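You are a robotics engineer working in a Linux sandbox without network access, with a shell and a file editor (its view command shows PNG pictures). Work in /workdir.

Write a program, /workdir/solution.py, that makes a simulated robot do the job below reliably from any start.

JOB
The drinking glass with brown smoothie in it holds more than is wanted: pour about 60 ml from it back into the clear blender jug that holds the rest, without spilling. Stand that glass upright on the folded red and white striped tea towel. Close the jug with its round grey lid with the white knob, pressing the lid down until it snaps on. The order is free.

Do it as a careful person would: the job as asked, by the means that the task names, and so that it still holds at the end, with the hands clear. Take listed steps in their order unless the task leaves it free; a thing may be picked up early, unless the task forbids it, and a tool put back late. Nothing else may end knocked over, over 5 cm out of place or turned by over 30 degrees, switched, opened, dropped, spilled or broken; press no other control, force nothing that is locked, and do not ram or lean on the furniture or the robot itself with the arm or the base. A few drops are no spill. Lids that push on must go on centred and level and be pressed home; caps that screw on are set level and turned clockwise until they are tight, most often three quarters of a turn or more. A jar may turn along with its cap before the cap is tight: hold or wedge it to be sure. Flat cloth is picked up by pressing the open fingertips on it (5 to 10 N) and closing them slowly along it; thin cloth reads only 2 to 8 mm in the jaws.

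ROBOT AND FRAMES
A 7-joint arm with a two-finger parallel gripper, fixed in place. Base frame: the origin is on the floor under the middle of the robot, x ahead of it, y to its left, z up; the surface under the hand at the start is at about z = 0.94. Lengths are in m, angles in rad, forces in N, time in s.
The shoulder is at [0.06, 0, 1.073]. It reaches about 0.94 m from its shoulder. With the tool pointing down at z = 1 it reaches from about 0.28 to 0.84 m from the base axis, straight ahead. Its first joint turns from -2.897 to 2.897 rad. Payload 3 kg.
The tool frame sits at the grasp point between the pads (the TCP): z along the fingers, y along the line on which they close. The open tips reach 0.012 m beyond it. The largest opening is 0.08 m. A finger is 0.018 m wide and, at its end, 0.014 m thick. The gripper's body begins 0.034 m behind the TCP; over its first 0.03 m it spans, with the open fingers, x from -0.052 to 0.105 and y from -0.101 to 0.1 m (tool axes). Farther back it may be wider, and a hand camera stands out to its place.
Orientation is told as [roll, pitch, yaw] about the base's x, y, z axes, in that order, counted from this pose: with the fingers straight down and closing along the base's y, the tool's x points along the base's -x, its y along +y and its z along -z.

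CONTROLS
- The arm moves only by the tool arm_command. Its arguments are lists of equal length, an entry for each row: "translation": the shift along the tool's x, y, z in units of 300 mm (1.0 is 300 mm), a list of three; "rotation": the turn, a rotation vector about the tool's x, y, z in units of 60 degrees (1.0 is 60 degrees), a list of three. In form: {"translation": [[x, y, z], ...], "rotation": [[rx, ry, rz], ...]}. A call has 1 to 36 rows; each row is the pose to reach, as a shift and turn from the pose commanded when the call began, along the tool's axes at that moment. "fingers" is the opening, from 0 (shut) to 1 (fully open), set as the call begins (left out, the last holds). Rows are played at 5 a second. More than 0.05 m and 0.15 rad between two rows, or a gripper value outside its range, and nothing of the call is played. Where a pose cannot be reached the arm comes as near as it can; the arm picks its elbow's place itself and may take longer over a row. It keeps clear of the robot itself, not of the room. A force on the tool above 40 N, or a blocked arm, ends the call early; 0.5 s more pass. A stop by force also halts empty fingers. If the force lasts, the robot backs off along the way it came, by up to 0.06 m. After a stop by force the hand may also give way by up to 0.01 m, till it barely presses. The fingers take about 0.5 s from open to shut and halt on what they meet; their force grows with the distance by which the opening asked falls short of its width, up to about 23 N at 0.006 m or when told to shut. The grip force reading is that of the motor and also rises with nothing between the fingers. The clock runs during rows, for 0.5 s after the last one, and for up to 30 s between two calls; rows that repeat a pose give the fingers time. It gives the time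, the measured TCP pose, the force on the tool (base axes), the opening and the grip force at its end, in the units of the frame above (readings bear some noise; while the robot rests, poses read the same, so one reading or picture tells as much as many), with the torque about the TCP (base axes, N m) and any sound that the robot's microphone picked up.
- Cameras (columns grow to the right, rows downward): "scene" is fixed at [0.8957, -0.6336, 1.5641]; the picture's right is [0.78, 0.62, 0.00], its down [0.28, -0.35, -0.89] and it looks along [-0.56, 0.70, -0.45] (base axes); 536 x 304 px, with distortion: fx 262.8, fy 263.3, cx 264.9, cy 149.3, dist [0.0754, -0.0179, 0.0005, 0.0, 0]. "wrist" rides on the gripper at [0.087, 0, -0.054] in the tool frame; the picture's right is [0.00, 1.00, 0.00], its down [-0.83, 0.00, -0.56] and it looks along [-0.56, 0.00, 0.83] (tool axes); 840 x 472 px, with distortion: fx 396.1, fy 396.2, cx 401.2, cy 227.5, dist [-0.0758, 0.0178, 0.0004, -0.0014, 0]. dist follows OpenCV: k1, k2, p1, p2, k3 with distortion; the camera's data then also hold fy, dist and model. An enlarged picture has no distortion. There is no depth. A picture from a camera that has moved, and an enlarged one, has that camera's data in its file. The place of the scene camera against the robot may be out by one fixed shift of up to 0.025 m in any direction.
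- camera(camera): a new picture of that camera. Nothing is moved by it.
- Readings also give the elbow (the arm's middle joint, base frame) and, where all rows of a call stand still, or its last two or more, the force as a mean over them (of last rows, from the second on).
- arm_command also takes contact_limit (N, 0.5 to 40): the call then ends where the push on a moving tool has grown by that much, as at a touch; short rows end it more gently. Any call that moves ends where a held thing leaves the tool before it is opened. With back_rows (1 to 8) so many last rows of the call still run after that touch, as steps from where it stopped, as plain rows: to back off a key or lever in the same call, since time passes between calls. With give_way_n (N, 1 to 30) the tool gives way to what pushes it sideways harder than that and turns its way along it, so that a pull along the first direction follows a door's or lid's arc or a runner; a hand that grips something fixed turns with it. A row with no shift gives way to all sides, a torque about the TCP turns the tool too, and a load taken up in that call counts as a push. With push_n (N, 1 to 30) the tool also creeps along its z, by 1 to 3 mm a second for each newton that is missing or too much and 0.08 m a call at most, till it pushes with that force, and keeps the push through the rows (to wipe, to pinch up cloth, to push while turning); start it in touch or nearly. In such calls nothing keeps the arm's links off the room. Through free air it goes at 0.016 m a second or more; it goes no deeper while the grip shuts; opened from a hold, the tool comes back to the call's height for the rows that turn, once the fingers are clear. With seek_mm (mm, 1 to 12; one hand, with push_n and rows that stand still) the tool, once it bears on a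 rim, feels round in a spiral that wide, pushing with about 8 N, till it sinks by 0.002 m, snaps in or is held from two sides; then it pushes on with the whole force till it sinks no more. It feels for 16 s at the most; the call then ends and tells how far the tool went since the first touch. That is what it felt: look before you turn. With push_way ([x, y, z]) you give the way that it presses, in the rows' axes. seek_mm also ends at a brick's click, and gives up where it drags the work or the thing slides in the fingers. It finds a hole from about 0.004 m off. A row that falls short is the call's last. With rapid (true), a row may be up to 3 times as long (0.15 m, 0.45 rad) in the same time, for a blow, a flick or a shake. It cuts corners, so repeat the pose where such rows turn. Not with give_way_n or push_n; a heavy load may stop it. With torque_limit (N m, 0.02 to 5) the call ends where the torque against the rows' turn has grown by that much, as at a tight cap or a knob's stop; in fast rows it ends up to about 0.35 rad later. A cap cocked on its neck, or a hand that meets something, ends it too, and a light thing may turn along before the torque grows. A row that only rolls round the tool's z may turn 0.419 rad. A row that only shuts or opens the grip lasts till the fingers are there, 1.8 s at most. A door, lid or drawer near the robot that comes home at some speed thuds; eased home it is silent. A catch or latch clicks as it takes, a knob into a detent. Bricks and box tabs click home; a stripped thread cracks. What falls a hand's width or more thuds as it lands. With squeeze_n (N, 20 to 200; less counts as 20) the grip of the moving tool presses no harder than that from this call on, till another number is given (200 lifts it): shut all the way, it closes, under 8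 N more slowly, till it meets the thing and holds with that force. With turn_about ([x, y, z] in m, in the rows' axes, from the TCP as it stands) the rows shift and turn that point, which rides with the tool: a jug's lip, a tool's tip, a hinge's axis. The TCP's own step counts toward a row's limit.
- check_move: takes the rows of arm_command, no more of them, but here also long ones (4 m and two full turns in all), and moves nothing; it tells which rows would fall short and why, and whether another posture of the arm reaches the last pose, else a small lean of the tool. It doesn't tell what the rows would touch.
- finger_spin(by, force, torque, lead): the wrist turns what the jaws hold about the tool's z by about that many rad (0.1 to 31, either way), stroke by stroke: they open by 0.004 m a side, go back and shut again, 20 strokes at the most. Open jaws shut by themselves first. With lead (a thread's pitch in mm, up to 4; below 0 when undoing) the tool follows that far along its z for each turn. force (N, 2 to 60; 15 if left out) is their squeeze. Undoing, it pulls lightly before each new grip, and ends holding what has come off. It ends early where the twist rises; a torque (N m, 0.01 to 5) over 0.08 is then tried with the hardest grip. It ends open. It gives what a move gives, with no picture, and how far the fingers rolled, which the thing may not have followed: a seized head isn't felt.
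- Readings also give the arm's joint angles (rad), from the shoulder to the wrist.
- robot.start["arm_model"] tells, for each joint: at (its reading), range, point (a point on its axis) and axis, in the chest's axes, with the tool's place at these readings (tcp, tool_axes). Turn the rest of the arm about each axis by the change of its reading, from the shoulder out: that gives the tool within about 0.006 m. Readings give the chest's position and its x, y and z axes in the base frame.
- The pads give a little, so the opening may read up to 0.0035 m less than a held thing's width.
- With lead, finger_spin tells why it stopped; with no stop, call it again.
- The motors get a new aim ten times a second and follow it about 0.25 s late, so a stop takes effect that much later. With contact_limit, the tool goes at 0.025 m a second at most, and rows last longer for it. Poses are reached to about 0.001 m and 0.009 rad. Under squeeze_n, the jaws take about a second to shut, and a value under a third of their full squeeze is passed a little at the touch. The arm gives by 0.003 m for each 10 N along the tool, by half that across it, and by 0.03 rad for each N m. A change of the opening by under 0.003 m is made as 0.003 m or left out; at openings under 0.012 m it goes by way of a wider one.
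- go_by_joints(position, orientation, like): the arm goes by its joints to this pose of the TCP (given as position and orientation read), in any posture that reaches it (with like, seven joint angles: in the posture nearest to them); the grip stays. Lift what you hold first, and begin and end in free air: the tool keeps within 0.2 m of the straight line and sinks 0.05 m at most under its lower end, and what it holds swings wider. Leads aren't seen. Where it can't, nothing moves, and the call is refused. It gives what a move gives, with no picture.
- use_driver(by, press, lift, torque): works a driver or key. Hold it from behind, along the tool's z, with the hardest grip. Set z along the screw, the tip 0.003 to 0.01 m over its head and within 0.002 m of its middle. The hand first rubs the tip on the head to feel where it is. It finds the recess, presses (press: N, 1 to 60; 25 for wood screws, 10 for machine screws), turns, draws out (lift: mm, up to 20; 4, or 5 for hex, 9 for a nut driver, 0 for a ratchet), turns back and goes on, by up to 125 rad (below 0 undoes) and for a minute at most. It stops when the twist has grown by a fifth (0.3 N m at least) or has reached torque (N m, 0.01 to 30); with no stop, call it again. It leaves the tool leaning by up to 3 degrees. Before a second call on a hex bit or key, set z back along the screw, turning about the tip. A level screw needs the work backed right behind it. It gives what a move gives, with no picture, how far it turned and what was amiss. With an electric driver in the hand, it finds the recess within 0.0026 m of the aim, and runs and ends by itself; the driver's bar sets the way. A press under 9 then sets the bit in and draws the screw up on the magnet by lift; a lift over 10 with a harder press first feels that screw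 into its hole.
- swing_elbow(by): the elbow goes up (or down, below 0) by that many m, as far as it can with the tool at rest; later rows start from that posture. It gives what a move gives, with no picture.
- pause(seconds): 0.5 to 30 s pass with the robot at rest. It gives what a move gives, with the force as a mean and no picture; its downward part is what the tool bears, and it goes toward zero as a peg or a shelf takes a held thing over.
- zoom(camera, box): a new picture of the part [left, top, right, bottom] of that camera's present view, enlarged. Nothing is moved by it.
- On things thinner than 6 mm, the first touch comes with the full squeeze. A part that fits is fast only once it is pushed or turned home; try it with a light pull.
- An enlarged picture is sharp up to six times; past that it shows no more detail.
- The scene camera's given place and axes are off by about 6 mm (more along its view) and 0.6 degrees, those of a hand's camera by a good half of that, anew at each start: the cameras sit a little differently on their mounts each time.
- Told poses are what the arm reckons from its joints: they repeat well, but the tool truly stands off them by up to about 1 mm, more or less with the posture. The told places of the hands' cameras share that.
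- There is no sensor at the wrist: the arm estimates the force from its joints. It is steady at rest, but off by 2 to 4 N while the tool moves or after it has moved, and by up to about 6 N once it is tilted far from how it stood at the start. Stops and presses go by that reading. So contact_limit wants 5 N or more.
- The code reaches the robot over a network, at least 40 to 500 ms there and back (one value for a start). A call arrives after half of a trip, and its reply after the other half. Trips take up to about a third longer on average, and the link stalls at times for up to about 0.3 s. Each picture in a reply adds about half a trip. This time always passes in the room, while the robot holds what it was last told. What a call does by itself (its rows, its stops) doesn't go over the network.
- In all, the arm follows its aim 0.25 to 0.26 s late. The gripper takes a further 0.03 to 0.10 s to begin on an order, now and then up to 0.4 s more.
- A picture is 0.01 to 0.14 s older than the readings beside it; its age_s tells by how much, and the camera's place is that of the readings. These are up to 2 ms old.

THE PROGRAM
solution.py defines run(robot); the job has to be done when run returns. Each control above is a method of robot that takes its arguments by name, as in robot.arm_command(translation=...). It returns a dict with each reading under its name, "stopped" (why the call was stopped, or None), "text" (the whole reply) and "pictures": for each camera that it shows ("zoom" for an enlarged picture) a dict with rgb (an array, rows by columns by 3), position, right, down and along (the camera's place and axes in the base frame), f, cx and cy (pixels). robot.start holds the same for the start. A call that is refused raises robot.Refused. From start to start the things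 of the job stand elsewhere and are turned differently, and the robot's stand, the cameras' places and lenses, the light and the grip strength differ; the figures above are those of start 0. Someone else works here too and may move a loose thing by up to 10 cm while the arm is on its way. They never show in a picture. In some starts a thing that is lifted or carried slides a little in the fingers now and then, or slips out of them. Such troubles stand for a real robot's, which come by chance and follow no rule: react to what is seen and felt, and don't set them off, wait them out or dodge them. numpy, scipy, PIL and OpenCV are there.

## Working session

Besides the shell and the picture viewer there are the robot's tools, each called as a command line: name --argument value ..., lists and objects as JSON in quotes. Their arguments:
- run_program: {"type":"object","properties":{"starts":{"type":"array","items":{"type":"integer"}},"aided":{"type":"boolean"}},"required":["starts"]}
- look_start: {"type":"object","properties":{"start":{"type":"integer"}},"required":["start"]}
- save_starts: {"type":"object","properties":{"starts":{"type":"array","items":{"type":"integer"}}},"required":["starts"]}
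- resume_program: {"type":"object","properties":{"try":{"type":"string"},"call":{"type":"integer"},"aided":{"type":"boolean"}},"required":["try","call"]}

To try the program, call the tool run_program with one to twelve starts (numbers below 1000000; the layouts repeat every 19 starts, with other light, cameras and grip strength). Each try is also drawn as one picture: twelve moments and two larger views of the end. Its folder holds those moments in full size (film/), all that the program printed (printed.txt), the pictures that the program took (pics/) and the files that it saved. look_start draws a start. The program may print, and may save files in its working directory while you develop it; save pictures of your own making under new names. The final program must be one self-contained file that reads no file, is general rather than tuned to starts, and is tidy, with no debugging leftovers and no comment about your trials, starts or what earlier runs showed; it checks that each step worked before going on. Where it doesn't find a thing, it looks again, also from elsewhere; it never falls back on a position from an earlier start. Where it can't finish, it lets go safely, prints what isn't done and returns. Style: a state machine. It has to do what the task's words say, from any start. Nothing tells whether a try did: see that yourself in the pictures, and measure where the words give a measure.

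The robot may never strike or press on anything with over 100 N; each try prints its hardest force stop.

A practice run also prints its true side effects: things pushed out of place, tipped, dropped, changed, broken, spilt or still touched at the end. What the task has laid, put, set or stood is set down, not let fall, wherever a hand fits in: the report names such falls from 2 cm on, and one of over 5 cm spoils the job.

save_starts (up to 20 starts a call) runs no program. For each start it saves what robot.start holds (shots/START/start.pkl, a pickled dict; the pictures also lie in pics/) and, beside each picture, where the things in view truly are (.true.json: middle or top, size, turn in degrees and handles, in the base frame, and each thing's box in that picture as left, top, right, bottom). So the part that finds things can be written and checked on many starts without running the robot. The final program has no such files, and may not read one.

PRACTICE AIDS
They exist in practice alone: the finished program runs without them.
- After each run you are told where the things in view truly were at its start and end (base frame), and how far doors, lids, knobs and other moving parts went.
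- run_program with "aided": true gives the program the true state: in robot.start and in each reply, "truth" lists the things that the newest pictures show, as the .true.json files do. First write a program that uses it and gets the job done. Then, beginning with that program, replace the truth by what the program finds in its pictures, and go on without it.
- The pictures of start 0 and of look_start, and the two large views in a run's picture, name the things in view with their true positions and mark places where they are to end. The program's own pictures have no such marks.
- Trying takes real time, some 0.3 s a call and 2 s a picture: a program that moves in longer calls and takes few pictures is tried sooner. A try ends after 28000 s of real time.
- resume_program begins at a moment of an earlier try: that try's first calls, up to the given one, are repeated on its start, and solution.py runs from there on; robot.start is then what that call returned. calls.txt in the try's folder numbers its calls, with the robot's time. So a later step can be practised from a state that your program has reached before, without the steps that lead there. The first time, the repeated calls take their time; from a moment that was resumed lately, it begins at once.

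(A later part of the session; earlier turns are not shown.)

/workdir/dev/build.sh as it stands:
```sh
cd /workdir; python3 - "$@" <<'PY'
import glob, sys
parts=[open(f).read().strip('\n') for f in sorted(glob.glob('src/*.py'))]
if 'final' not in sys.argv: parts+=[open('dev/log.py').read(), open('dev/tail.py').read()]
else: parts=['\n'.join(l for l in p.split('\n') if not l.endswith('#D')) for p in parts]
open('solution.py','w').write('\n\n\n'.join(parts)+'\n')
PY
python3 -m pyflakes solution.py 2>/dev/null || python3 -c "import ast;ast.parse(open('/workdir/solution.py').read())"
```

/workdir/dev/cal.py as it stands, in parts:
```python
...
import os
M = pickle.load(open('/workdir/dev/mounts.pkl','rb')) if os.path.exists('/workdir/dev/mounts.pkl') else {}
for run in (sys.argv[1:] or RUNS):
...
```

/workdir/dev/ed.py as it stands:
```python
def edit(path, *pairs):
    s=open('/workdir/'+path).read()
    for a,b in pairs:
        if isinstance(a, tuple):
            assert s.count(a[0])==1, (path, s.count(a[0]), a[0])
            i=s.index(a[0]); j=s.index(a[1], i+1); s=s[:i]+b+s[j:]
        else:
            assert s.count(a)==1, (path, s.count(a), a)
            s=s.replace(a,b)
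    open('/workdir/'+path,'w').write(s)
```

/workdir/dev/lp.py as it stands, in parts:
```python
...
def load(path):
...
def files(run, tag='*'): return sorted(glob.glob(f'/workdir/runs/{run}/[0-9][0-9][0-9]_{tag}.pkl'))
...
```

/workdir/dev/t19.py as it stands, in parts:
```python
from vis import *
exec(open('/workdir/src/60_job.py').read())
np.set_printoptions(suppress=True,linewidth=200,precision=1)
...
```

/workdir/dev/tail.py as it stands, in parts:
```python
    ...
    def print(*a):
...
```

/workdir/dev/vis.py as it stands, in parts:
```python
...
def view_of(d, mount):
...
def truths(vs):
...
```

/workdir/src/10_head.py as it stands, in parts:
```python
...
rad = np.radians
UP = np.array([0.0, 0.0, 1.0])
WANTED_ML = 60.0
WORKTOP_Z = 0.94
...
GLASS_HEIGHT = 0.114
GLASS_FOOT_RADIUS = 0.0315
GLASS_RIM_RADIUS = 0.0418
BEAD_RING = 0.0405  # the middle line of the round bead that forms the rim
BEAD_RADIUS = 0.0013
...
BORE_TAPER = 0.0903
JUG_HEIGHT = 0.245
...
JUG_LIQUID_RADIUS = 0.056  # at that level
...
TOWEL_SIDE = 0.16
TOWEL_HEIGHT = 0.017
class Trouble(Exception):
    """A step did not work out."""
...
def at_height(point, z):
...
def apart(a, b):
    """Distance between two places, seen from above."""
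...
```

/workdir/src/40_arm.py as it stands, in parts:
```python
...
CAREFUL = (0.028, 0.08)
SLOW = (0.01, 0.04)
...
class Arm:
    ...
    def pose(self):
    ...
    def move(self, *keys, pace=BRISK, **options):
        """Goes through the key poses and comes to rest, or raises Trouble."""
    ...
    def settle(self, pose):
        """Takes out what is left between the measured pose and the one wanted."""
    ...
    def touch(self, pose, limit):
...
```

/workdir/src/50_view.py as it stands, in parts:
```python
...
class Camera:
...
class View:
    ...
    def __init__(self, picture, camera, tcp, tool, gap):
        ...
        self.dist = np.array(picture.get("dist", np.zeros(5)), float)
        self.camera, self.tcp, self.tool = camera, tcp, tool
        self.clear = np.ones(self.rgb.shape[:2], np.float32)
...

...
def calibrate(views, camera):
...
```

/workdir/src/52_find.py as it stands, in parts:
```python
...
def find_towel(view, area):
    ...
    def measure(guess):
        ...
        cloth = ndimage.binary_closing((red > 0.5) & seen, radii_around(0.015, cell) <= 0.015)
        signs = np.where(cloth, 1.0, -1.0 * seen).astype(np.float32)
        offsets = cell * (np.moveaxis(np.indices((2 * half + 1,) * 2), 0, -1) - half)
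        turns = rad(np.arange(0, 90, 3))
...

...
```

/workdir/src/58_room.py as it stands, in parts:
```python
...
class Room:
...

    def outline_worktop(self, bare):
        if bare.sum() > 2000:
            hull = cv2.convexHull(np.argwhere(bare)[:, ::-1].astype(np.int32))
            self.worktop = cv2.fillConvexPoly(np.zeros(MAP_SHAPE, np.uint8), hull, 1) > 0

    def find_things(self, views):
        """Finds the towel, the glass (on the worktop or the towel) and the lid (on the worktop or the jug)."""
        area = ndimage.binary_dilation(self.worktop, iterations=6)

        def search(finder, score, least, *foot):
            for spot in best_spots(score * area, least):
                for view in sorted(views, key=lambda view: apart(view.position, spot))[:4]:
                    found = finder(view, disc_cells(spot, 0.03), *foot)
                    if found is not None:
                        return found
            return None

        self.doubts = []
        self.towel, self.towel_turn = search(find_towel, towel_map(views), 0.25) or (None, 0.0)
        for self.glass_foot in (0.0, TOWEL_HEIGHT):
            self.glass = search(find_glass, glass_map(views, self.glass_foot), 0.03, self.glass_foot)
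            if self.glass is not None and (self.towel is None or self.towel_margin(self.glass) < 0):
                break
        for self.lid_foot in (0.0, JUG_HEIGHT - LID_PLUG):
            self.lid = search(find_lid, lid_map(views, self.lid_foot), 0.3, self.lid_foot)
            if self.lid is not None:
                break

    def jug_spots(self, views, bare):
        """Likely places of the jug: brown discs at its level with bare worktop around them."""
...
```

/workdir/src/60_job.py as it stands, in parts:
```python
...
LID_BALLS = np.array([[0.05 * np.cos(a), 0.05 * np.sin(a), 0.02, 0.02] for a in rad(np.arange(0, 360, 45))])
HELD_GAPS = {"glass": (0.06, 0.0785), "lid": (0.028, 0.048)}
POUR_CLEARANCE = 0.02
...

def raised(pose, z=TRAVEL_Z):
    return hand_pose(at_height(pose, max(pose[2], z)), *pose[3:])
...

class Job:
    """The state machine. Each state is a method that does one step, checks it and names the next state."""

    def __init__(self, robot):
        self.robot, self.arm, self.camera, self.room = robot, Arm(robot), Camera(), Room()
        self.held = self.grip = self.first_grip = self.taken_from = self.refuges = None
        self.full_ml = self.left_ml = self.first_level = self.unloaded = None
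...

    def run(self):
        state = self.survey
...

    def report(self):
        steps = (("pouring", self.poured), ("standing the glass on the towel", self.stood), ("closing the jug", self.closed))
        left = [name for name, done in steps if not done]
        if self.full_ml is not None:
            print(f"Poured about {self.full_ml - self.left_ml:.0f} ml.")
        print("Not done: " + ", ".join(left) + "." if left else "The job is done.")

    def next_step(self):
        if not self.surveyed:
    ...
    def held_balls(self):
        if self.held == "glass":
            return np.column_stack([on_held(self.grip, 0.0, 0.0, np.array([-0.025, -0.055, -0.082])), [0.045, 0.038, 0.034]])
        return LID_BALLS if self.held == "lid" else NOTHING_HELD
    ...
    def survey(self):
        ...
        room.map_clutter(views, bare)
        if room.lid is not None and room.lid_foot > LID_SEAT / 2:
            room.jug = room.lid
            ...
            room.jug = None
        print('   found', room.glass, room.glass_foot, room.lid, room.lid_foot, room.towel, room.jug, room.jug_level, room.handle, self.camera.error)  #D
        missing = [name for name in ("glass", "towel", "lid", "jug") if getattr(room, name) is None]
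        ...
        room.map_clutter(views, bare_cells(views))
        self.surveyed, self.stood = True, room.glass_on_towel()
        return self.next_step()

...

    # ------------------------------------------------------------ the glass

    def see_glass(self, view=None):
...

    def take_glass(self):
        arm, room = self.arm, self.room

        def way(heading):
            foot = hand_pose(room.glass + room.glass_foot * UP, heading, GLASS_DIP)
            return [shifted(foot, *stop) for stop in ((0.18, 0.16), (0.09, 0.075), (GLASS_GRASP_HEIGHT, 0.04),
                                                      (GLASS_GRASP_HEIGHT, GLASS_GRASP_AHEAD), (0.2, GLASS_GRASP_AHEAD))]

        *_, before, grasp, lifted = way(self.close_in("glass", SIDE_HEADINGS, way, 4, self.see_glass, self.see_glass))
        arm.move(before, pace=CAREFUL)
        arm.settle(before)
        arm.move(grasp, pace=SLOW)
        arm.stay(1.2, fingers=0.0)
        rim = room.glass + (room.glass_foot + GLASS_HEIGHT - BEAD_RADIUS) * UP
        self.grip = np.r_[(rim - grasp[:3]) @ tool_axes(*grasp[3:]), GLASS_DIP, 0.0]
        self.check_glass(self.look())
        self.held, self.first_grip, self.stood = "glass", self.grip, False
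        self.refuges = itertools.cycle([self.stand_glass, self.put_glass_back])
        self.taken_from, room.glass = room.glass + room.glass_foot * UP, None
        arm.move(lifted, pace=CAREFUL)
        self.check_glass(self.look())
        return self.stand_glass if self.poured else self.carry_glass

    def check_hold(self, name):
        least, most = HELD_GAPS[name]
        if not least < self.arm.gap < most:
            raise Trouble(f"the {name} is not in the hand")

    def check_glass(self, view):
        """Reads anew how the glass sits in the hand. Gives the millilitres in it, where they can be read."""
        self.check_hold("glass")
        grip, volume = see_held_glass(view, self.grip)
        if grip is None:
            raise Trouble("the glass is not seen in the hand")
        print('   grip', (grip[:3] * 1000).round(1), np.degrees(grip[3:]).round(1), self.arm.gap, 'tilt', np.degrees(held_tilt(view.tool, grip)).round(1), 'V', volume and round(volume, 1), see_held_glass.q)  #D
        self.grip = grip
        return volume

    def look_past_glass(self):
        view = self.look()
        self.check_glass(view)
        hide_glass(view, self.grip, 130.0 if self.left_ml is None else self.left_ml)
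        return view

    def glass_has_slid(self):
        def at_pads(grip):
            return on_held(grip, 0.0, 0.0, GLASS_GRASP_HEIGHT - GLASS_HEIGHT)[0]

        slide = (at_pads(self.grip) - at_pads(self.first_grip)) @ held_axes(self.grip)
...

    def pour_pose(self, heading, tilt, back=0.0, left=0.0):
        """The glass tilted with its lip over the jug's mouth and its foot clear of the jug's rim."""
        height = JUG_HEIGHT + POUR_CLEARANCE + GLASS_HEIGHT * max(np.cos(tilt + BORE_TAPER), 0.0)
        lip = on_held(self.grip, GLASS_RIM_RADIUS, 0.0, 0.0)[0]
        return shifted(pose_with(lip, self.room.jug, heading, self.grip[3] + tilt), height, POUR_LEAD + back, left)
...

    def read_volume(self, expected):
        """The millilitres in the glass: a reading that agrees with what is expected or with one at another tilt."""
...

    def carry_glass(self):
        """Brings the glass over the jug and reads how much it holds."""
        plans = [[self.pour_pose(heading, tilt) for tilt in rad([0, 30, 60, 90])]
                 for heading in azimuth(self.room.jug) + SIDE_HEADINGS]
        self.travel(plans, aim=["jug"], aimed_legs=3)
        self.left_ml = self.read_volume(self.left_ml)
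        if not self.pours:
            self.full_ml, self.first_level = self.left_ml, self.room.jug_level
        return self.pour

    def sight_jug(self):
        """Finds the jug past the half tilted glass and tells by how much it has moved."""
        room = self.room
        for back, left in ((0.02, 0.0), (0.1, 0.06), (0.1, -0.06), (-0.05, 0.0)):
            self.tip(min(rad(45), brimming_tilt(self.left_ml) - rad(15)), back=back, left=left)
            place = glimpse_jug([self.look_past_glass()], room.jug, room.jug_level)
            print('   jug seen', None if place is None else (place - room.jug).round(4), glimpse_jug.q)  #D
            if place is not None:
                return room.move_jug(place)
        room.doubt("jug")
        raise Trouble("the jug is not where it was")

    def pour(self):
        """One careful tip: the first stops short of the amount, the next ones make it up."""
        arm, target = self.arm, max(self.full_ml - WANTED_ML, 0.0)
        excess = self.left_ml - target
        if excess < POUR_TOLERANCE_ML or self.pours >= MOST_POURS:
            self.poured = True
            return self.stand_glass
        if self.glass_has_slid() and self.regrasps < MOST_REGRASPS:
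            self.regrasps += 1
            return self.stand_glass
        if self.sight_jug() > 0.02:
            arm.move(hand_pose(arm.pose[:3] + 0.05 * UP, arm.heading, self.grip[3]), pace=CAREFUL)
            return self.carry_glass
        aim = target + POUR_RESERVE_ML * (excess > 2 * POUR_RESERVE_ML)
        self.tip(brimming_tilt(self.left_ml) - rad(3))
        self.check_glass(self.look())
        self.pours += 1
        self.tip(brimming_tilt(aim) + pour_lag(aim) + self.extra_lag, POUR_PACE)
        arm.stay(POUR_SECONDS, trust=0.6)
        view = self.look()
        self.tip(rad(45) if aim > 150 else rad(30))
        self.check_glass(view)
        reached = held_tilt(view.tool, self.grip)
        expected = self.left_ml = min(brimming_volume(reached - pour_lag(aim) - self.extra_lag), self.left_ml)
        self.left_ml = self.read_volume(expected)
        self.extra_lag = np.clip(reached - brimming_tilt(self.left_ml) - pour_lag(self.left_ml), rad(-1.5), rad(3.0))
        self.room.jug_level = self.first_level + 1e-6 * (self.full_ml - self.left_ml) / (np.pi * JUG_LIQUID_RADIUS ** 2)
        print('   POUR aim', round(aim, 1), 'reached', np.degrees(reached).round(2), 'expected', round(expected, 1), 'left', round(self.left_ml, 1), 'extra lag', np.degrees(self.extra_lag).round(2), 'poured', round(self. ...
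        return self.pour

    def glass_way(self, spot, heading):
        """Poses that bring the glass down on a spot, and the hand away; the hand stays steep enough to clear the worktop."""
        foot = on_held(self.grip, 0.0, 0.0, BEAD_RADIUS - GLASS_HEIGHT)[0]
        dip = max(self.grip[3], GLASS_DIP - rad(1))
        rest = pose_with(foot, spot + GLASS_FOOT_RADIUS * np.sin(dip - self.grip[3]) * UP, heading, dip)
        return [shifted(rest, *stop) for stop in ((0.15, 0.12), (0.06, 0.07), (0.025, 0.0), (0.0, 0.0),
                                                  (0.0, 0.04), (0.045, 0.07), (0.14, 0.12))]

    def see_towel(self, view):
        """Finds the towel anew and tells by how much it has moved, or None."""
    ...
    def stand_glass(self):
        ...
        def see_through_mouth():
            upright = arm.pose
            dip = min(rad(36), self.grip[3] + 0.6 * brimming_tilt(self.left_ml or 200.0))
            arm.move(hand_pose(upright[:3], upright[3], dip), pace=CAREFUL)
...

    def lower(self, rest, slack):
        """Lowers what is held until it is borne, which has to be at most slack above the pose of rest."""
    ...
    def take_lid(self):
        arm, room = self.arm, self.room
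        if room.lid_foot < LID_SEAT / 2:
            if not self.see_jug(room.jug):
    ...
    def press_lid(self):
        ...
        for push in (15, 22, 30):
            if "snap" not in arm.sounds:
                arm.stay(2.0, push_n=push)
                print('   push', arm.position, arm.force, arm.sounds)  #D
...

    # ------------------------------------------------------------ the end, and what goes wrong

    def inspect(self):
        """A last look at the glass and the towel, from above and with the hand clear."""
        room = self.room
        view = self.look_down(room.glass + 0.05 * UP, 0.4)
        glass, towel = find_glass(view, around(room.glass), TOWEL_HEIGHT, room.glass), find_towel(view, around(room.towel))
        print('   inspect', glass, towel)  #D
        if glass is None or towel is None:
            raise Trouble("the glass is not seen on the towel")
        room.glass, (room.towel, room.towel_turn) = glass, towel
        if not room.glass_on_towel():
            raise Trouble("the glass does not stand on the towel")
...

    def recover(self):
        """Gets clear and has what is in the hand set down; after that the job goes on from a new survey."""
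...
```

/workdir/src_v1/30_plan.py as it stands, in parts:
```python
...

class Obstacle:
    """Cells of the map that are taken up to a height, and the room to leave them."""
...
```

```bash
cd /workdir && cp -r src /tmp/src_before_todo && cat > /tmp/e1.py <<'EOF'
import sys; sys.path.insert(0,'/workdir/dev')
from ed import edit
edit('src/10_head.py', ("GLASS_RIM_RADIUS = 0.0418\n", "GLASS_RIM_RADIUS = 0.0418\n"))
edit('src/30_plan.py', ('''class Obstacle:''', '''def hull_cells(cells):
    outline = cv2.convexHull(np.argwhere(cells)[:, ::-1].astype(np.int32))
    return cv2.fillConvexPoly(np.zeros(cells.shape, np.uint8), outline, 1) > 0


class Obstacle:'''))
edit('src/50_view.py', ("self.camera, self.tcp, self.tool = camera, tcp, tool", "self.camera, self.tcp, self.tool, self.gap = camera, tcp, tool, gap"))
edit('src/52_find.py', ('''        signs = np.where(cloth, 1.0, -1.0 * seen).astype(np.float32)
''', '''        if not cloth.any():
            return None
        signs = (1.0 * cloth - (seen & ~hull_cells(cloth))).astype(np.float32)
'''))
edit('src/58_room.py',
 (("    def outline_worktop", "    def find_things"), '''    def outline_worktop(self, bare):
        if bare.sum() > 2000:
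            self.worktop = hull_cells(bare)

'''),
 (("    def find_things", "    def jug_spots"), '''    def find_things(self, views):
        """Finds the towel, the glass (on the towel or the worktop) and the lid (on the worktop)."""
        area = ndimage.binary_dilation(self.worktop, iterations=6)

        def search(finder, score, least, *foot):
            for spot in best_spots(score * area, least):
                for view in sorted(views, key=lambda view: apart(view.position, spot))[:4]:
                    found = finder(view, disc_cells(spot, 0.03), *foot)
                    if found is not None:
                        return found
            return None

        self.doubts = []
        self.towel, self.towel_turn = search(find_towel, towel_map(views), 0.25) or (None, 0.0)
        on_towel = self.towel is not None and square_cells(self.towel, self.towel_turn, TOWEL_SIDE)
        for self.glass_foot, cells in ((TOWEL_HEIGHT, on_towel), (0.0, np.logical_not(on_towel))):
            self.glass = search(find_glass, glass_map(views, self.glass_foot) * cells, 0.03, self.glass_foot)
            if self.glass is not None:
                break
        self.lid, self.lid_foot = search(find_lid, lid_map(views), 0.3), 0.0

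'''))
edit('src/60_job.py',
 (("HELD_GAPS = ", "def raised"), '''GLASS_BALLS = ((-0.025, -0.055, -0.082, -0.115), (0.045, 0.038, 0.034, 0.032))  # the last one allows for a slip
HELD_GAPS = {"glass": (0.06, 0.09), "lid": (0.028, 0.048)}
POUR_CLEARANCE = 0.02
SLIP_CLEARANCE = 0.04
POUR_LEAD = 0.02
POUR_PACE = (0.004, rad(0.8))
POUR_SECONDS = 2.5
POUR_RESERVE_ML = 3.0
POUR_TOLERANCE_ML = 4.5
MOST_POURS = 7
MOST_REGRASPS = 5
MOST_TROUBLES = 8
MOST_STEPS = 150


'''),
 ('''class Job:
''', '''def grasp_way(foot, heading):
    """Poses from afar to the grasp of the glass that stands with its foot on a spot."""
    stops = ((0.18, 0.16), (0.09, 0.075), (GLASS_GRASP_HEIGHT, 0.04), (GLASS_GRASP_HEIGHT, GLASS_GRASP_AHEAD))
    return [shifted(hand_pose(foot, heading, GLASS_DIP), *stop) for stop in stops]


class Job:
'''),
 (("        self.held = self.grip = self.first_grip", "    def run(self)"), '''        self.held = self.grip = self.grip_gap = self.first_grip = self.taken_from = self.refuges = None
        self.full_ml = self.first_level = self.unloaded = None
        self.volumes, self.tried_headings = [], []
        self.extra_lag = 0.0
        self.poured = self.stood = self.closed = self.surveyed = False
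        self.surveys = self.pours = self.regrasps = self.troubles = 0

    @property
    def left_ml(self):
        """What is in the glass, by the readings since the last pour."""
        return float(np.median(self.volumes or [150.0]))

'''),
 (("    def report(self)", "    def next_step"), '''    def report(self):
        amount = self.full_ml - self.left_ml if self.pours else 0.0
        steps = {"pouring the right amount": abs(amount - WANTED_ML) < 10.0,
                 "standing the glass on the towel": self.stood, "closing the jug": self.closed}
        left = [name for name, done in steps.items() if not done]
        print(f"Poured about {amount:.0f} ml.", "Not done: " + ", ".join(left) + "." if left else "The job is done.")

'''),
 ('''            return np.column_stack([on_held(self.grip, 0.0, 0.0, np.array([-0.025, -0.055, -0.082])), [0.045, 0.038, 0.034]])''',
  '''            return np.column_stack([on_held(self.grip, 0.0, 0.0, GLASS_BALLS[0]), GLASS_BALLS[1]])'''),
 (("        if room.lid is not None and room.lid_foot > LID_SEAT / 2:", "        print('   found'"), '''        if not (room.lid is None and room.jug is not None and self.see_lid_on_jug()):
            if not any(self.see_jug(spot) for spot in room.jug_spots(views, bare.any(0))):
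                room.jug = None
'''),
 ('''    # ------------------------------------------------------------ the glass
''', '''    def see_lid_on_jug(self):
        """Looks for the lid on top of the jug, and tells whether it is there."""
        room = self.room
        room.lid = find_lid(self.look_down(room.jug + JUG_HEIGHT * UP, 0.25), around(room.jug), LID_SEAT)
        if room.lid is not None:
            room.lid_foot = LID_SEAT
            room.move_jug(room.lid if self.closed else room.jug)
        return room.lid is not None

    # ------------------------------------------------------------ the glass
'''),
 (("    def take_glass(self)", "    def check_hold"), '''    def take_glass(self):
        arm, room = self.arm, self.room

        def way(heading):
            poses = grasp_way(room.glass + room.glass_foot * UP, heading)
            return [*poses, shifted(poses[-1], 0.15)]

        *_, before, grasp, lifted = way(self.close_in("glass", SIDE_HEADINGS, way, 4, self.see_glass, self.see_glass))
        arm.move(before, pace=CAREFUL)
        arm.settle(before)
        arm.move(grasp, pace=SLOW)
        arm.stay(1.2, fingers=0.0)
        rim = room.glass + (room.glass_foot + GLASS_HEIGHT - BEAD_RADIUS) * UP
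        self.grip, self.grip_gap = np.r_[(rim - grasp[:3]) @ tool_axes(*grasp[3:]), GLASS_DIP, 0.0], arm.gap
        self.check_glass(self.look())
        self.held, self.first_grip, self.stood = "glass", self.grip, False
        self.refuges = itertools.cycle([self.stand_glass, self.put_glass_back])
        self.taken_from, room.glass = room.glass + room.glass_foot * UP, None
        arm.move(lifted, pace=CAREFUL)
        self.check_glass(self.look())
        if self.glass_has_slid() and self.may_regrasp():
            self.set_glass_down(self.taken_from, grasp[3])
            return self.take_glass
        return self.stand_glass if self.poured else self.carry_glass

'''),
 (("    def check_glass(self, view)", "    def glass_has_slid"), '''    def check_glass(self, view):
        """Reads anew how the glass sits in the hand, and its volume. The tapered glass parts the fingers as it sinks."""
        self.check_hold("glass")
        sunk = (view.gap - self.grip_gap) / (2 * BORE_TAPER)
        middle = on_held(self.grip, 0.0, 0.0, -sunk * (abs(sunk) > 0.005))[0]
        grip, volume = see_held_glass(view, np.r_[middle, self.grip[3:]])
        if grip is None:
            raise Trouble("the glass is not seen in the hand")
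        print('   grip', (grip[:3] * 1000).round(1), np.degrees(grip[3:]).round(1), view.gap, 'tilt', np.degrees(held_tilt(view.tool, grip)).round(1), 'V', volume and round(volume, 1), see_held_glass.q)  #D
        self.grip, self.grip_gap = grip, view.gap
        if volume is not None:
            self.volumes.append(volume)

    def look_past_glass(self):
        view = self.look()
        self.check_glass(view)
        hide_glass(view, self.grip, self.left_ml)
        return view

'''),
 (("    def pour_pose", "        lip = on_held"), '''    def may_regrasp(self):
        self.regrasps += 1
        return self.regrasps <= MOST_REGRASPS

    def pour_pose(self, heading, tilt, back=0.0, left=0.0):
        """The glass tilted with its lip over the jug's mouth and its foot clear of the jug's rim."""
        height = (JUG_HEIGHT + POUR_CLEARANCE + GLASS_HEIGHT * max(np.cos(tilt + BORE_TAPER), 0.0)
                  + SLIP_CLEARANCE * max(np.cos(1.5 * tilt), 0.0))
'''),
 (("    def read_volume", "    def sight_jug"), '''    def carry_glass(self):
        """Brings the glass upright over the jug."""
        plans = [[self.pour_pose(heading, tilt) for tilt in rad([0, 30, 60, 90])]
                 for heading in azimuth(self.room.jug) + SIDE_HEADINGS]
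        self.travel(plans, aim=["jug"], aimed_legs=3)
        self.arm.stay(0.8, trust=0.6)
        self.check_glass(self.look())
        return self.check_amount

    def check_amount(self):
        """Tells whether to pour more. A glass that has slid, or whose level is not clear, is first grasped anew."""
        if not self.pours:
            self.full_ml, self.first_level = self.left_ml, self.room.jug_level
        enough = self.left_ml < max(self.full_ml - WANTED_ML, 0.0) + POUR_TOLERANCE_ML or self.pours >= MOST_POURS
        if (len(self.volumes) < 3 or (self.glass_has_slid() and not enough)) and self.may_regrasp():
            return self.stand_glass
        if not self.volumes:
            raise Trouble("the level in the glass cannot be read")
        self.poured = enough
        return self.stand_glass if enough else self.pour

'''),
 (("    def pour(self)", "    def see_towel"), '''    def pour(self):
        """One careful tip, to the tilt at which the glass holds no more than it should; a large one stops a little short."""
        arm, target = self.arm, max(self.full_ml - WANTED_ML, 0.0)
        if self.sight_jug() > 0.02:
            arm.move(hand_pose(arm.pose[:3] + 0.05 * UP, arm.heading, self.grip[3]), pace=CAREFUL)
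            return self.carry_glass
        aim = target + POUR_RESERVE_ML * min((self.left_ml - target) / 20.0, 1.0)
        self.tip(brimming_tilt(self.left_ml) - rad(4))
        self.check_glass(self.look())
        self.pours += 1
        before, self.volumes = self.left_ml, [aim]
        self.tip(brimming_tilt(aim) + pour_lag(aim) + self.extra_lag, POUR_PACE)
        arm.stay(POUR_SECONDS, trust=0.6)
        view = self.look()
        self.tip(rad(25))
        self.check_glass(view)
        reached = held_tilt(view.tool, self.grip)
        self.volumes = [min(brimming_volume(reached - pour_lag(aim) - self.extra_lag), before)]
        for tilt in rad([25, 0]):
            self.tip(tilt)
            arm.stay(0.8, trust=0.6)
            self.check_glass(self.look())
        self.extra_lag = np.clip(reached - brimming_tilt(self.left_ml) - pour_lag(self.left_ml), rad(-1.5), rad(2.0))
        self.room.jug_level = self.first_level + 1e-6 * (self.full_ml - self.left_ml) / (np.pi * JUG_LIQUID_RADIUS ** 2)
        print('   POUR from', round(before, 1), 'aim', round(aim, 1), 'reached', np.degrees(reached).round(2), 'expected', round(self.volumes[0], 1), 'left', round(self.left_ml, 1), 'extra lag', np.degrees(self.extra_lag).round(2), 'poured', round(self.full_ml - self.left_ml, 1))  #D
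        return self.check_amount

    def glass_way(self, spot, heading):
        """Poses that bring the glass down on a spot, and the hand away; the hand stays steep enough to clear the worktop."""
        foot = on_held(self.grip, 0.0, 0.0, BEAD_RADIUS - GLASS_HEIGHT)[0]
        dip = max(self.grip[3], GLASS_DIP - rad(1))
        rest = pose_with(foot, spot + GLASS_FOOT_RADIUS * np.sin(dip - self.grip[3]) * UP, heading, dip)
        stops = ((0.15, 0.12), (0.07, 0.07), (0.035, 0.0), (0.0, 0.0))
        return [shifted(rest, *stop) for stop in stops] + grasp_way(spot, heading)[2::-1]

'''),
 ("brimming_tilt(self.left_ml or 200.0)", "brimming_tilt(self.left_ml)"),
 (('''        view = self.look()
        self.see_glass(view)
        self.see_towel(view)
        self.stood''', "    def lower"), '''        self.check_glass_on_towel(self.look())
        return self.next_step()

    def check_glass_on_towel(self, view):
        self.stood = False
        self.see_glass(view)
        self.see_towel(view)
        self.stood = self.room.glass_on_towel()

    def set_glass_down(self, spot, heading):
        arm, room = self.arm, self.room
        arm.move(self.glass_way(spot, heading)[2], pace=CAREFUL)
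        self.check_glass(self.look())
        self.lower(self.glass_way(spot, heading)[3], 0.012)
        self.let_go()
        room.glass, room.glass_foot = at_height(spot, WORKTOP_Z), spot[2] - WORKTOP_Z
        far, near, before, grasp = grasp_way(spot, heading)
        arm.move(shifted(grasp, 0.0, 0.008), before, pace=SLOW)
        arm.move(near, far, pace=CAREFUL)

'''),
 (("        if room.lid_foot < LID_SEAT / 2:", "        def way(heading):\n            foot = hand_pose(room.lid"), '''        if not room.lid_foot and not self.see_jug(room.jug):
            raise Trouble("the jug is not where it was")
        print('   JUG SAYS', round((room.jug_level - self.first_level) * 10100, 1), 'handle', room.handle)  #D

'''),
 (('''        if "snap" not in arm.sounds:
            raise Trouble''', "    # ------------------------------------------------------------ the end"), '''        if "snap" not in arm.sounds and not arm.touch(shifted(arm.pose, 0.008), 6.0):
            raise Trouble("the lid has not snapped on")
        self.let_go()
        room.lid, room.lid_foot, self.closed = room.jug, LID_SEAT, True
        here = arm.pose
        arm.move(shifted(here, 0.03), pace=SLOW)
        arm.move(shifted(here, 0.065))
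        return self.next_step()

'''),
 (("    def inspect(self)", "    def recover"), '''    def inspect(self):
        """A last look, with the hand clear, at the lid on the jug and the glass on the towel."""
        if not self.see_lid_on_jug():
            self.closed = False
            raise Trouble("the lid is not seen on the jug")
        print('   lid on jug', self.room.lid)  #D
        self.check_glass_on_towel(self.look_down(self.room.glass + 0.05 * UP, 0.4))
        return None if self.stood else self.take_glass

'''),
)
EOF
python3 /tmp/e1.py && sh dev/build.sh && cat dev/t22.py | head -60; cat dev/cal.py; ls runs | tail -30
```

```text
from vis import *
np.set_printoptions(suppress=True,linewidth=200,precision=1)
for run in sys.argv[1:]:
    vs=calibrated(run); T=truths(vs[:9]); side=[]
    lidpos=next((v.truth['blender lid'] for v in vs if 'blender lid' in v.truth),None)
    for v in vs:
        r=load(v.file)['reading']; name=v.file[-20:].split('/')[-1]
        if 0.03<r['finger_gap']<0.045:
            g=see_lid_edge(v,np.array([0,0,0.02,rad(90),0])); print(name,g[:3]*1000,np.degrees(g[3:]),see_lid_edge.q)
            hide_lid(v,g)
            if v.tag=='close_jug':
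                p=glimpse_jug([v],T['jug'],0.1475); print('   jug',None if p is None else (p-T['jug'])*1000,glimpse_jug.q if hasattr(glimpse_jug,'q') else '')
                side.append(v)
                if len(side)==2: p=glimpse_jug(side,T['jug'],0.1475); print('   both',None if p is None else (p-T['jug'])*1000,glimpse_jug.q)
        elif v.tag in('take_lid','close_jug') and 'blender lid' in v.truth:
            t=v.truth['blender lid']; c=np.array(t['centre'])-0.007*UP
            e=np.r_[(c-v.tcp)@v.tool+[0.004,0.003,0.008],np.arctan2(-v.tool[2,2],v.tool[2,0]),0]; g=see_lid_edge(v,e)
            f=find_lid(v,disc_cells(c,0.1),c[2]-0.0175-0.94)
            print(name,'lid edge',None if g is None else ((v.tcp+v.tool@g[:3]-c)*1000,np.degrees(held_tilt(v.tool,g)).round(1)),see_lid_edge.q,'knob',None if f is None else (f-c)[:2]*1000)
        if v.tag in ('stand_glass','survey'):
            if 0.06<r['finger_gap']<0.078:
                g,vol=see_held_glass(v,np.array([0.0667,0,-0.0074,rad(14),0])); hide_glass(v,g,vol)
            find_towel.q=None; f=find_towel(v,disc_cells(T['towel'],0.14))
            print(name,'towel',None if f is None else ((f[0]-T['towel'])[:2]*1000,round(np.degrees(f[1]))),find_towel.q)
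        if v.tag=='pour' and abs(v.tool[2,2])>0.6:
            g,vol=see_held_glass(v,np.array([0.0667,0,-0.0074,rad(14),0])); hide_glass(v,g,vol or 80)
            p=glimpse_jug([v],T['jug'],0.141+(90-(vol or 80))*1e-4); print(name,'   jug',None if p is None else (p-T['jug'])*1000,glimpse_jug.q)
from vis import *
import os
M = pickle.load(open('/workdir/dev/mounts.pkl','rb')) if os.path.exists('/workdir/dev/mounts.pkl') else {}
for run in (sys.argv[1:] or RUNS):
    vs, m = views_of(run); vs=[v for v in vs if v.tag in ('survey',)][:7]
    for n in range(2): calibrate(vs, m)
    M[run]=(m.error, m.white)
pickle.dump(M, open('/workdir/dev/mounts.pkl','wb'))
008_start20
008_start21
008_start22
008_start23
008_start24
008_start25
008_start26
008_start27
008_start28
009_start29
009_start30
009_start31
009_start32
009_start33
009_start34
009_start35
009_start36
009_start37
010_start38
011_start38
012_start39
012_start40
012_start41
012_start42
013_start43
013_start44
014_start38
014_start40
014_start43
014_start44
```

```bash
cd /workdir && cat dev/vis.py && cat > /tmp/e2.py <<'EOF'
import sys; sys.path.insert(0,'/workdir/dev')
from ed import edit
edit('src/60_job.py',
 ('''            self.closed = False
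            raise Trouble("the lid is not seen on the jug")''','''            raise Trouble("the lid is not seen on the jug")'''),
 ('''        self.surveyed, self.stood = True, room.glass_on_towel()
''','''        self.surveyed, self.stood, self.closed = True, room.glass_on_towel(), self.closed and room.lid_foot > 0
'''))
EOF
python3 /tmp/e2.py && sh dev/build.sh; ls runs/014_start43 | head -80 | tr '\n' ' '
```

```text
import sys, glob, time
sys.path.insert(0,'/workdir/dev')
from lp import *
for _f in sorted(glob.glob('/workdir/src/[1-5]*.py')): exec(compile(open(_f).read(), _f, 'exec'))
RUNS = sorted([r.split('/')[-1] for r in glob.glob('/workdir/runs/00[89]_*')], key=lambda r:int(r.split('start')[1]))
def view_of(d, mount):
    r = d['reading']
    tool = Rotation.from_euler('xyz', r['orientation']).as_matrix() @ TOOL_DOWN
    v = View(pic(d), mount, np.array(r['position'], float), tool, r['finger_gap']); v.truth = {t['name']: t for t in d.get('truth', [])}
    return v
def views_of(run, mount=None, tag='*'):
    mount = mount or Camera(); vs = []
    for f in files(run, tag):
        if 'wrist' not in pickle.load(open(f,'rb'))['pictures']: continue
        v = view_of(load(f), mount); v.tag = f.split('/')[-1][4:-4]; v.file = f; vs.append(v)
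    return vs, mount
def truths(vs):
    T = {}
    for v in vs: T.update(v.truth)
    out = {}
    t = T['blender jug']; out['jug'] = at_height(t['centre'], 0.94) + 0.023*heading_vector(rad(t['yaw'])); out['handle'] = wrap(rad(t['yaw'])+np.pi)
    for k, n in (('glass','patterned glass'),('lid','blender lid'),('towel','folded tea towel')):
        if n in T: out[k] = at_height(T[n]['centre'], 0.94)
    return out
def u8(a): return np.clip(a,0,255).astype(np.uint8)
def calibrated(run, tag='*'):
    m = Camera(); m.error, m.white = pickle.load(open("/workdir/dev/mounts.pkl","rb"))[run]
    return views_of(run, m, tag)[0]
def crop(v, p, half, size):
    u = v.pixels(np.array(p)); return u8(cv2.resize(cv2.getRectSubPix(v.rgb, (2*half,2*half), tuple(map(float,u))), (size,size), interpolation=cv2.INTER_CUBIC))
000_start.pkl 001_audit.pkl 002_survey.pkl 003_survey.pkl 004_survey.pkl 005_survey.pkl 006_survey.pkl 007_survey.pkl 008_survey.pkl 009_survey.pkl 010_survey.pkl 011_survey.pkl 012_survey.pkl 013_survey.pkl 014_take_glass.pkl 015_take_glass.pkl 016_take_glass.pkl 017_take_glass.pkl 018_carry_glass.pkl 019_carry_glass.pkl 020_pour.pkl 021_pour.pkl 022_pour.pkl 023_pour.pkl 024_pour.pkl 025_pour.pkl 026_pour.pkl 027_pour.pkl 028_pour.pkl 029_pour.pkl 030_pour.pkl 031_pour.pkl 032_pour.pkl 033_stand_glass.pkl 034_stand_glass.pkl 035_stand_glass.pkl 036_stand_glass.pkl 037_take_lid.pkl 038_take_lid.pkl 039_take_lid.pkl 040_take_lid.pkl 041_seat_lid.pkl 042_seat_lid.pkl 043_seat_lid.pkl 044_press_lid.pkl 045_inspect.pkl 046_survey.pkl 047_survey.pkl 048_survey.pkl 049_survey.pkl 050_survey.pkl 051_survey.pkl 052_survey.pkl 053_survey.pkl 054_survey.pkl 055_survey.pkl 056_survey.pkl 057_survey.pkl 058_survey.pkl 059_survey.pkl 060_survey.pkl 061_survey.pkl 062_survey.pkl 063_survey.pkl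 064_survey.pkl 065_survey.pkl 066_inspect.pkl 067_survey.pkl 068_survey.pkl 069_survey.pkl 070_survey.pkl 071_survey.pkl 072_survey.pkl 073_survey.pkl 074_survey.pkl 075_survey.pkl 076_survey.pkl 077_survey.pkl 078_survey.pkl 079_survey.pkl 
```

```bash
cd /workdir/dev && cat > t26.py <<'EOF'
# find_things on the first survey of runs
from vis import *
np.set_printoptions(suppress=True,linewidth=200,precision=1)
def trial(run, lo, hi):
    m=Camera(); vs=[]
    for f in files(run,'*')[lo:hi]:
        d=load(f)
        if 'wrist' in d['pictures'] and 'survey' in f: vs.append(view_of(d,m))
    vs=vs[:7]
    for _ in range(2): calibrate(vs,m)
    T=truths(vs); room=Room(); bare=bare_cells(vs); room.outline_worktop(bare.any(0)); room.find_things(vs)
    print(run,lo,*[(k,None if getattr(room,k) is None else ((getattr(room,k)-T[k])[:2]*1000).tolist().__repr__() and np.round((getattr(room,k)-T[k])[:2]*1000,1).tolist()) for k in ('glass','towel','lid')],room.glass_foot,find_towel.q[0],flush=True)
for a in sys.argv[1:]:
    run,*r=a.split(':'); lo=int(r[0]) if r else 0
    try: trial(run,lo,lo+12)
    except Exception as e: print(run,'ERR',repr(e))
EOF
python3 t26.py $(ls ../runs | grep -E '^00[89]_') 014_start43:46 014_start43:67 2>&1
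```

```text
008_start19 ERR KeyError('lid')
008_start20 ERR KeyError('lid')
008_start21 ERR KeyError('lid')
008_start22 ERR KeyError('lid')
008_start23 ERR KeyError('lid')
008_start24 ERR KeyError('lid')
008_start25 ERR KeyError('lid')
008_start26 ERR KeyError('lid')
008_start27 ERR KeyError('lid')
008_start28 0 ('glass', [1.8, -0.5]) ('towel', [4.4, -2.8]) ('lid', None) 0.0 0.82
009_start29 ERR KeyError('lid')
009_start30 ERR KeyError('lid')
009_start31 ERR KeyError('lid')
009_start32 ERR KeyError('lid')
009_start33 ERR KeyError('lid')
009_start34 ERR KeyError('lid')
009_start35 ERR KeyError('lid')
009_start36 ERR KeyError('lid')
009_start37 ERR KeyError('lid')
014_start43 46 ('glass', [1.0, -0.6]) ('towel', [-1.5, -0.5]) ('lid', None) 0.017 0.72
014_start43 67 ('glass', [1.0, -0.7]) ('towel', [-1.5, -0.5]) ('lid', None) 0.017 0.73
```

```bash
cd /workdir/dev && sed -i "s/T=truths(vs); room/T=truths(vs); T.setdefault('lid',np.array([0.5795,-0.2695,0.94])); room/" t26.py && python3 t26.py $(ls ../runs | grep -E '^00[89]_') 2>&1
```

```text
008_start19 0 ('glass', [1.8, -2.6]) ('towel', [1.0, -2.0]) ('lid', [1.3, -2.7]) 0.0 0.96
008_start20 0 ('glass', [5.3, -401.5]) ('towel', [0.5, 0.5]) ('lid', [0.8, -53.0]) 0.0 0.97
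008_start21 0 ('glass', None) ('towel', [-1.5, 1.5]) ('lid', [1.0, 0.5]) 0.0 0.98
008_start22 0 ('glass', [8.7, -2.0]) ('towel', [2.4, -2.2]) ('lid', [55.9, 46.6]) 0.0 0.98
008_start23 0 ('glass', [-1.9, -2.2]) ('towel', [-1.0, -1.0]) ('lid', [-2.2, -52.7]) 0.0 0.97
008_start24 0 ('glass', [3.5, 1.3]) ('towel', [0.5, 1.0]) ('lid', [4.6, -0.0]) 0.0 0.97
008_start25 0 ('glass', [-4.3, 0.7]) ('towel', [-1.5, 2.5]) ('lid', [-2.9, 2.5]) 0.0 0.95
008_start26 0 ('glass', None) ('towel', [-1.7, -1.0]) ('lid', [-0.1, -2.0]) 0.0 0.97
008_start27 0 ('glass', [0.6, 3.4]) ('towel', [-1.5, 1.5]) ('lid', [1.1, 2.4]) 0.0 0.97
008_start28 0 ('glass', [1.8, -0.5]) ('towel', [4.4, -2.8]) ('lid', None) 0.0 0.82
009_start29 0 ('glass', [-0.1, -3.8]) ('towel', [-2.5, -2.5]) ('lid', [48.7, -53.5]) 0.0 0.97
009_start30 0 ('glass', None) ('towel', [2.2, -1.4]) ('lid', [2.4, -51.4]) 0.0 0.95
009_start31 0 ('glass', None) ('towel', [3.5, 3.5]) ('lid', [0.6, -1.3]) 0.0 0.81
009_start32 0 ('glass', [1.3, 3.9]) ('towel', [1.6, 2.2]) ('lid', [2.1, 2.6]) 0.0 0.96
009_start33 0 ('glass', None) ('towel', [-1.6, -0.8]) ('lid', [0.4, -51.8]) 0.0 0.98
009_start34 0 ('glass', [-10.5, 3.1]) ('towel', [-5.6, 0.2]) ('lid', [43.8, 55.7]) 0.0 0.96
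009_start35 0 ('glass', [2.3, -2.8]) ('towel', [1.2, -0.4]) ('lid', [1.6, -53.4]) 0.0 0.98
009_start36 0 ('glass', [1.1, -3.9]) ('towel', [-0.5, 0.5]) ('lid', [-0.9, -53.3]) 0.0 0.97
009_start37 0 ('glass', None) ('towel', [-3.5, 2.5]) ('lid', [1.3, -47.8]) 0.0 0.96
```

run_program --starts '[38,40,45,46]' --aided true

```text
start 38: the program ran to its end; ended at 237 s after 146 calls; force stops 0; side effects: none; picture: runs/015_start38/film.png
truly, at the start (base frame, m): patterned glass middle [0.73, -0.153, 0.997], turned 69.0 degrees; blender jug middle [0.546, 0.227, 1.063], turned -81.0 degrees; folded tea towel middle [0.445, -0.024, 0.948], turned -146.0 degrees
truly, at the end (base frame, m): patterned glass middle [0.444, -0.024, 1.013], turned 137.0 degrees; blender jug middle [0.546, 0.227, 1.063], turned -81.0 degrees; folded tea towel middle [0.445, -0.024, 0.948], turned -146.0 degrees; blender lid middle [0.55, 0.204, 1.199], turned 20.0 degrees
truly, parts that move: drive coupling turns from 0 (shut) to 360 (open) degrees: 0 at the start, 0 to 0 on the way, 0 at the end

start 40: the program ran to its end; ended at 354 s after 189 calls; force stops 0; side effects: none; picture: runs/015_start40/film.png
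truly, at the start (base frame, m): patterned glass middle [0.887, -0.204, 0.997], turned 75.0 degrees; blender jug middle [0.486, 0.262, 1.063], turned -11.0 degrees; folded tea towel middle [0.573, -0.045, 0.948], turned 5.0 degrees
truly, at the end (base frame, m): patterned glass middle [0.574, -0.046, 1.013], turned 120.0 degrees; blender jug middle [0.486, 0.262, 1.063], turned -11.0 degrees; folded tea towel middle [0.573, -0.045, 0.948], turned 5.0 degrees; blender lid middle [0.509, 0.258, 1.199], turned 47.0 degrees; spinach leaf middle [0.568, -0.374, 0.959], turned 21.0 degrees
truly, parts that move: drive coupling turns from 0 (shut) to 360 (open) degrees: 0 at the start, 0 to 0 on the way, 0 at the end; pulse button slides from 0 (shut) to 4 (open) mm: -0 at the start, -0 to -0 on the way, -0 at the end; blender speed dial turns from 0 (shut) to 135 (open) degrees: 0 at the start, 0 to 0 on the way, 0 at the end

start 45: the program ran to its end; ended at 222 s after 110 calls; force stops 0; side effects: none; picture: runs/015_start45/film.png
truly, at the start (base frame, m): patterned glass middle [0.884, 0.13, 0.997], turned -57.0 degrees; blender jug middle [0.513, 0.361, 1.063], turned -31.0 degrees; folded tea towel middle [0.411, 0.001, 0.948], turned 159.0 degrees
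truly, at the end (base frame, m): patterned glass middle [0.408, 0.002, 1.013], turned -36.0 degrees; blender jug middle [0.513, 0.361, 1.063], turned -31.0 degrees; folded tea towel middle [0.411, 0.001, 0.948], turned 159.0 degrees; blender lid middle [0.533, 0.349, 1.199], turned 54.0 degrees
truly, parts that move: drive coupling turns from 0 (shut) to 360 (open) degrees: 0 at the start, 0 to 0 on the way, 0 at the end; blender speed dial turns from 0 (shut) to 135 (open) degrees: 0 at the start, 0 to 0 on the way, 0 at the end; pulse button slides from 0 (shut) to 4 (open) mm: -0 at the start, -0 to -0 on the way, -0 at the end

start 46: the program ran to its end; ended at 598 s after 345 calls; force stops 0; side effects: none; picture: runs/015_start46/film.png
truly, at the start (base frame, m): patterned glass middle [0.721, -0.183, 0.997], turned -101.0 degrees; blender jug middle [0.596, 0.351, 1.063], turned 69.0 degrees; folded tea towel middle [0.515, 0.042, 0.948], turned 126.0 degrees
truly, at the end (base frame, m): patterned glass middle [0.721, -0.183, 0.997], turned -101.0 degrees; blender jug middle [0.596, 0.351, 1.063], turned 69.0 degrees; folded tea towel middle [0.515, 0.042, 0.948], turned 126.0 degrees; blender lid middle [0.58, -0.27, 0.964], turned -90.0 degrees; spinach leaf middle [0.568, -0.374, 0.959], turned 21.0 degrees; spinach leaf middle [0.567, -0.441, 0.959], turned 38.0 degrees; spinach leaf middle [0.493, -0.413, 0.96], turned -101.0 degrees; wooden board middle [0.535, -0.472, 0.948], turned -90.0 degrees; spinach leaf middle [0.584, -0.488, 0.96], turned -128.0 degrees; jabuticaba berry middle [0.714, -0.444, 0.957], turned 146.0 degrees; jabuticaba berry middle [0.733, -0.428, 0.957], turned 98.0 degrees; berry dish middle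 [0.735, -0.455, 0.96], turned -90.0 degrees; jabuticaba berry middle [0.734, -0.458, 0.956], turned -88.0 degrees; jabuticaba berry middle [0.715, -0.475, 0.956], turned -167.0 degrees; jabuticaba berry middle [0.753, -0.439, 0.956], turned 52.0 degrees; jabuticaba berry middle [0.735, -0.484, 0.957], turned -41.0 degrees
truly, parts that move: drive coupling turns from 0 (shut) to 360 (open) degrees: 0 at the start, 0 to 0 on the way, 0 at the end; pulse button slides from 0 (shut) to 4 (open) mm: -0 at the start, -0 to -0 on the way, -0 at the end; blender speed dial turns from 0 (shut) to 135 (open) degrees: 0 at the start, 0 to 0 on the way, 0 at the end
```

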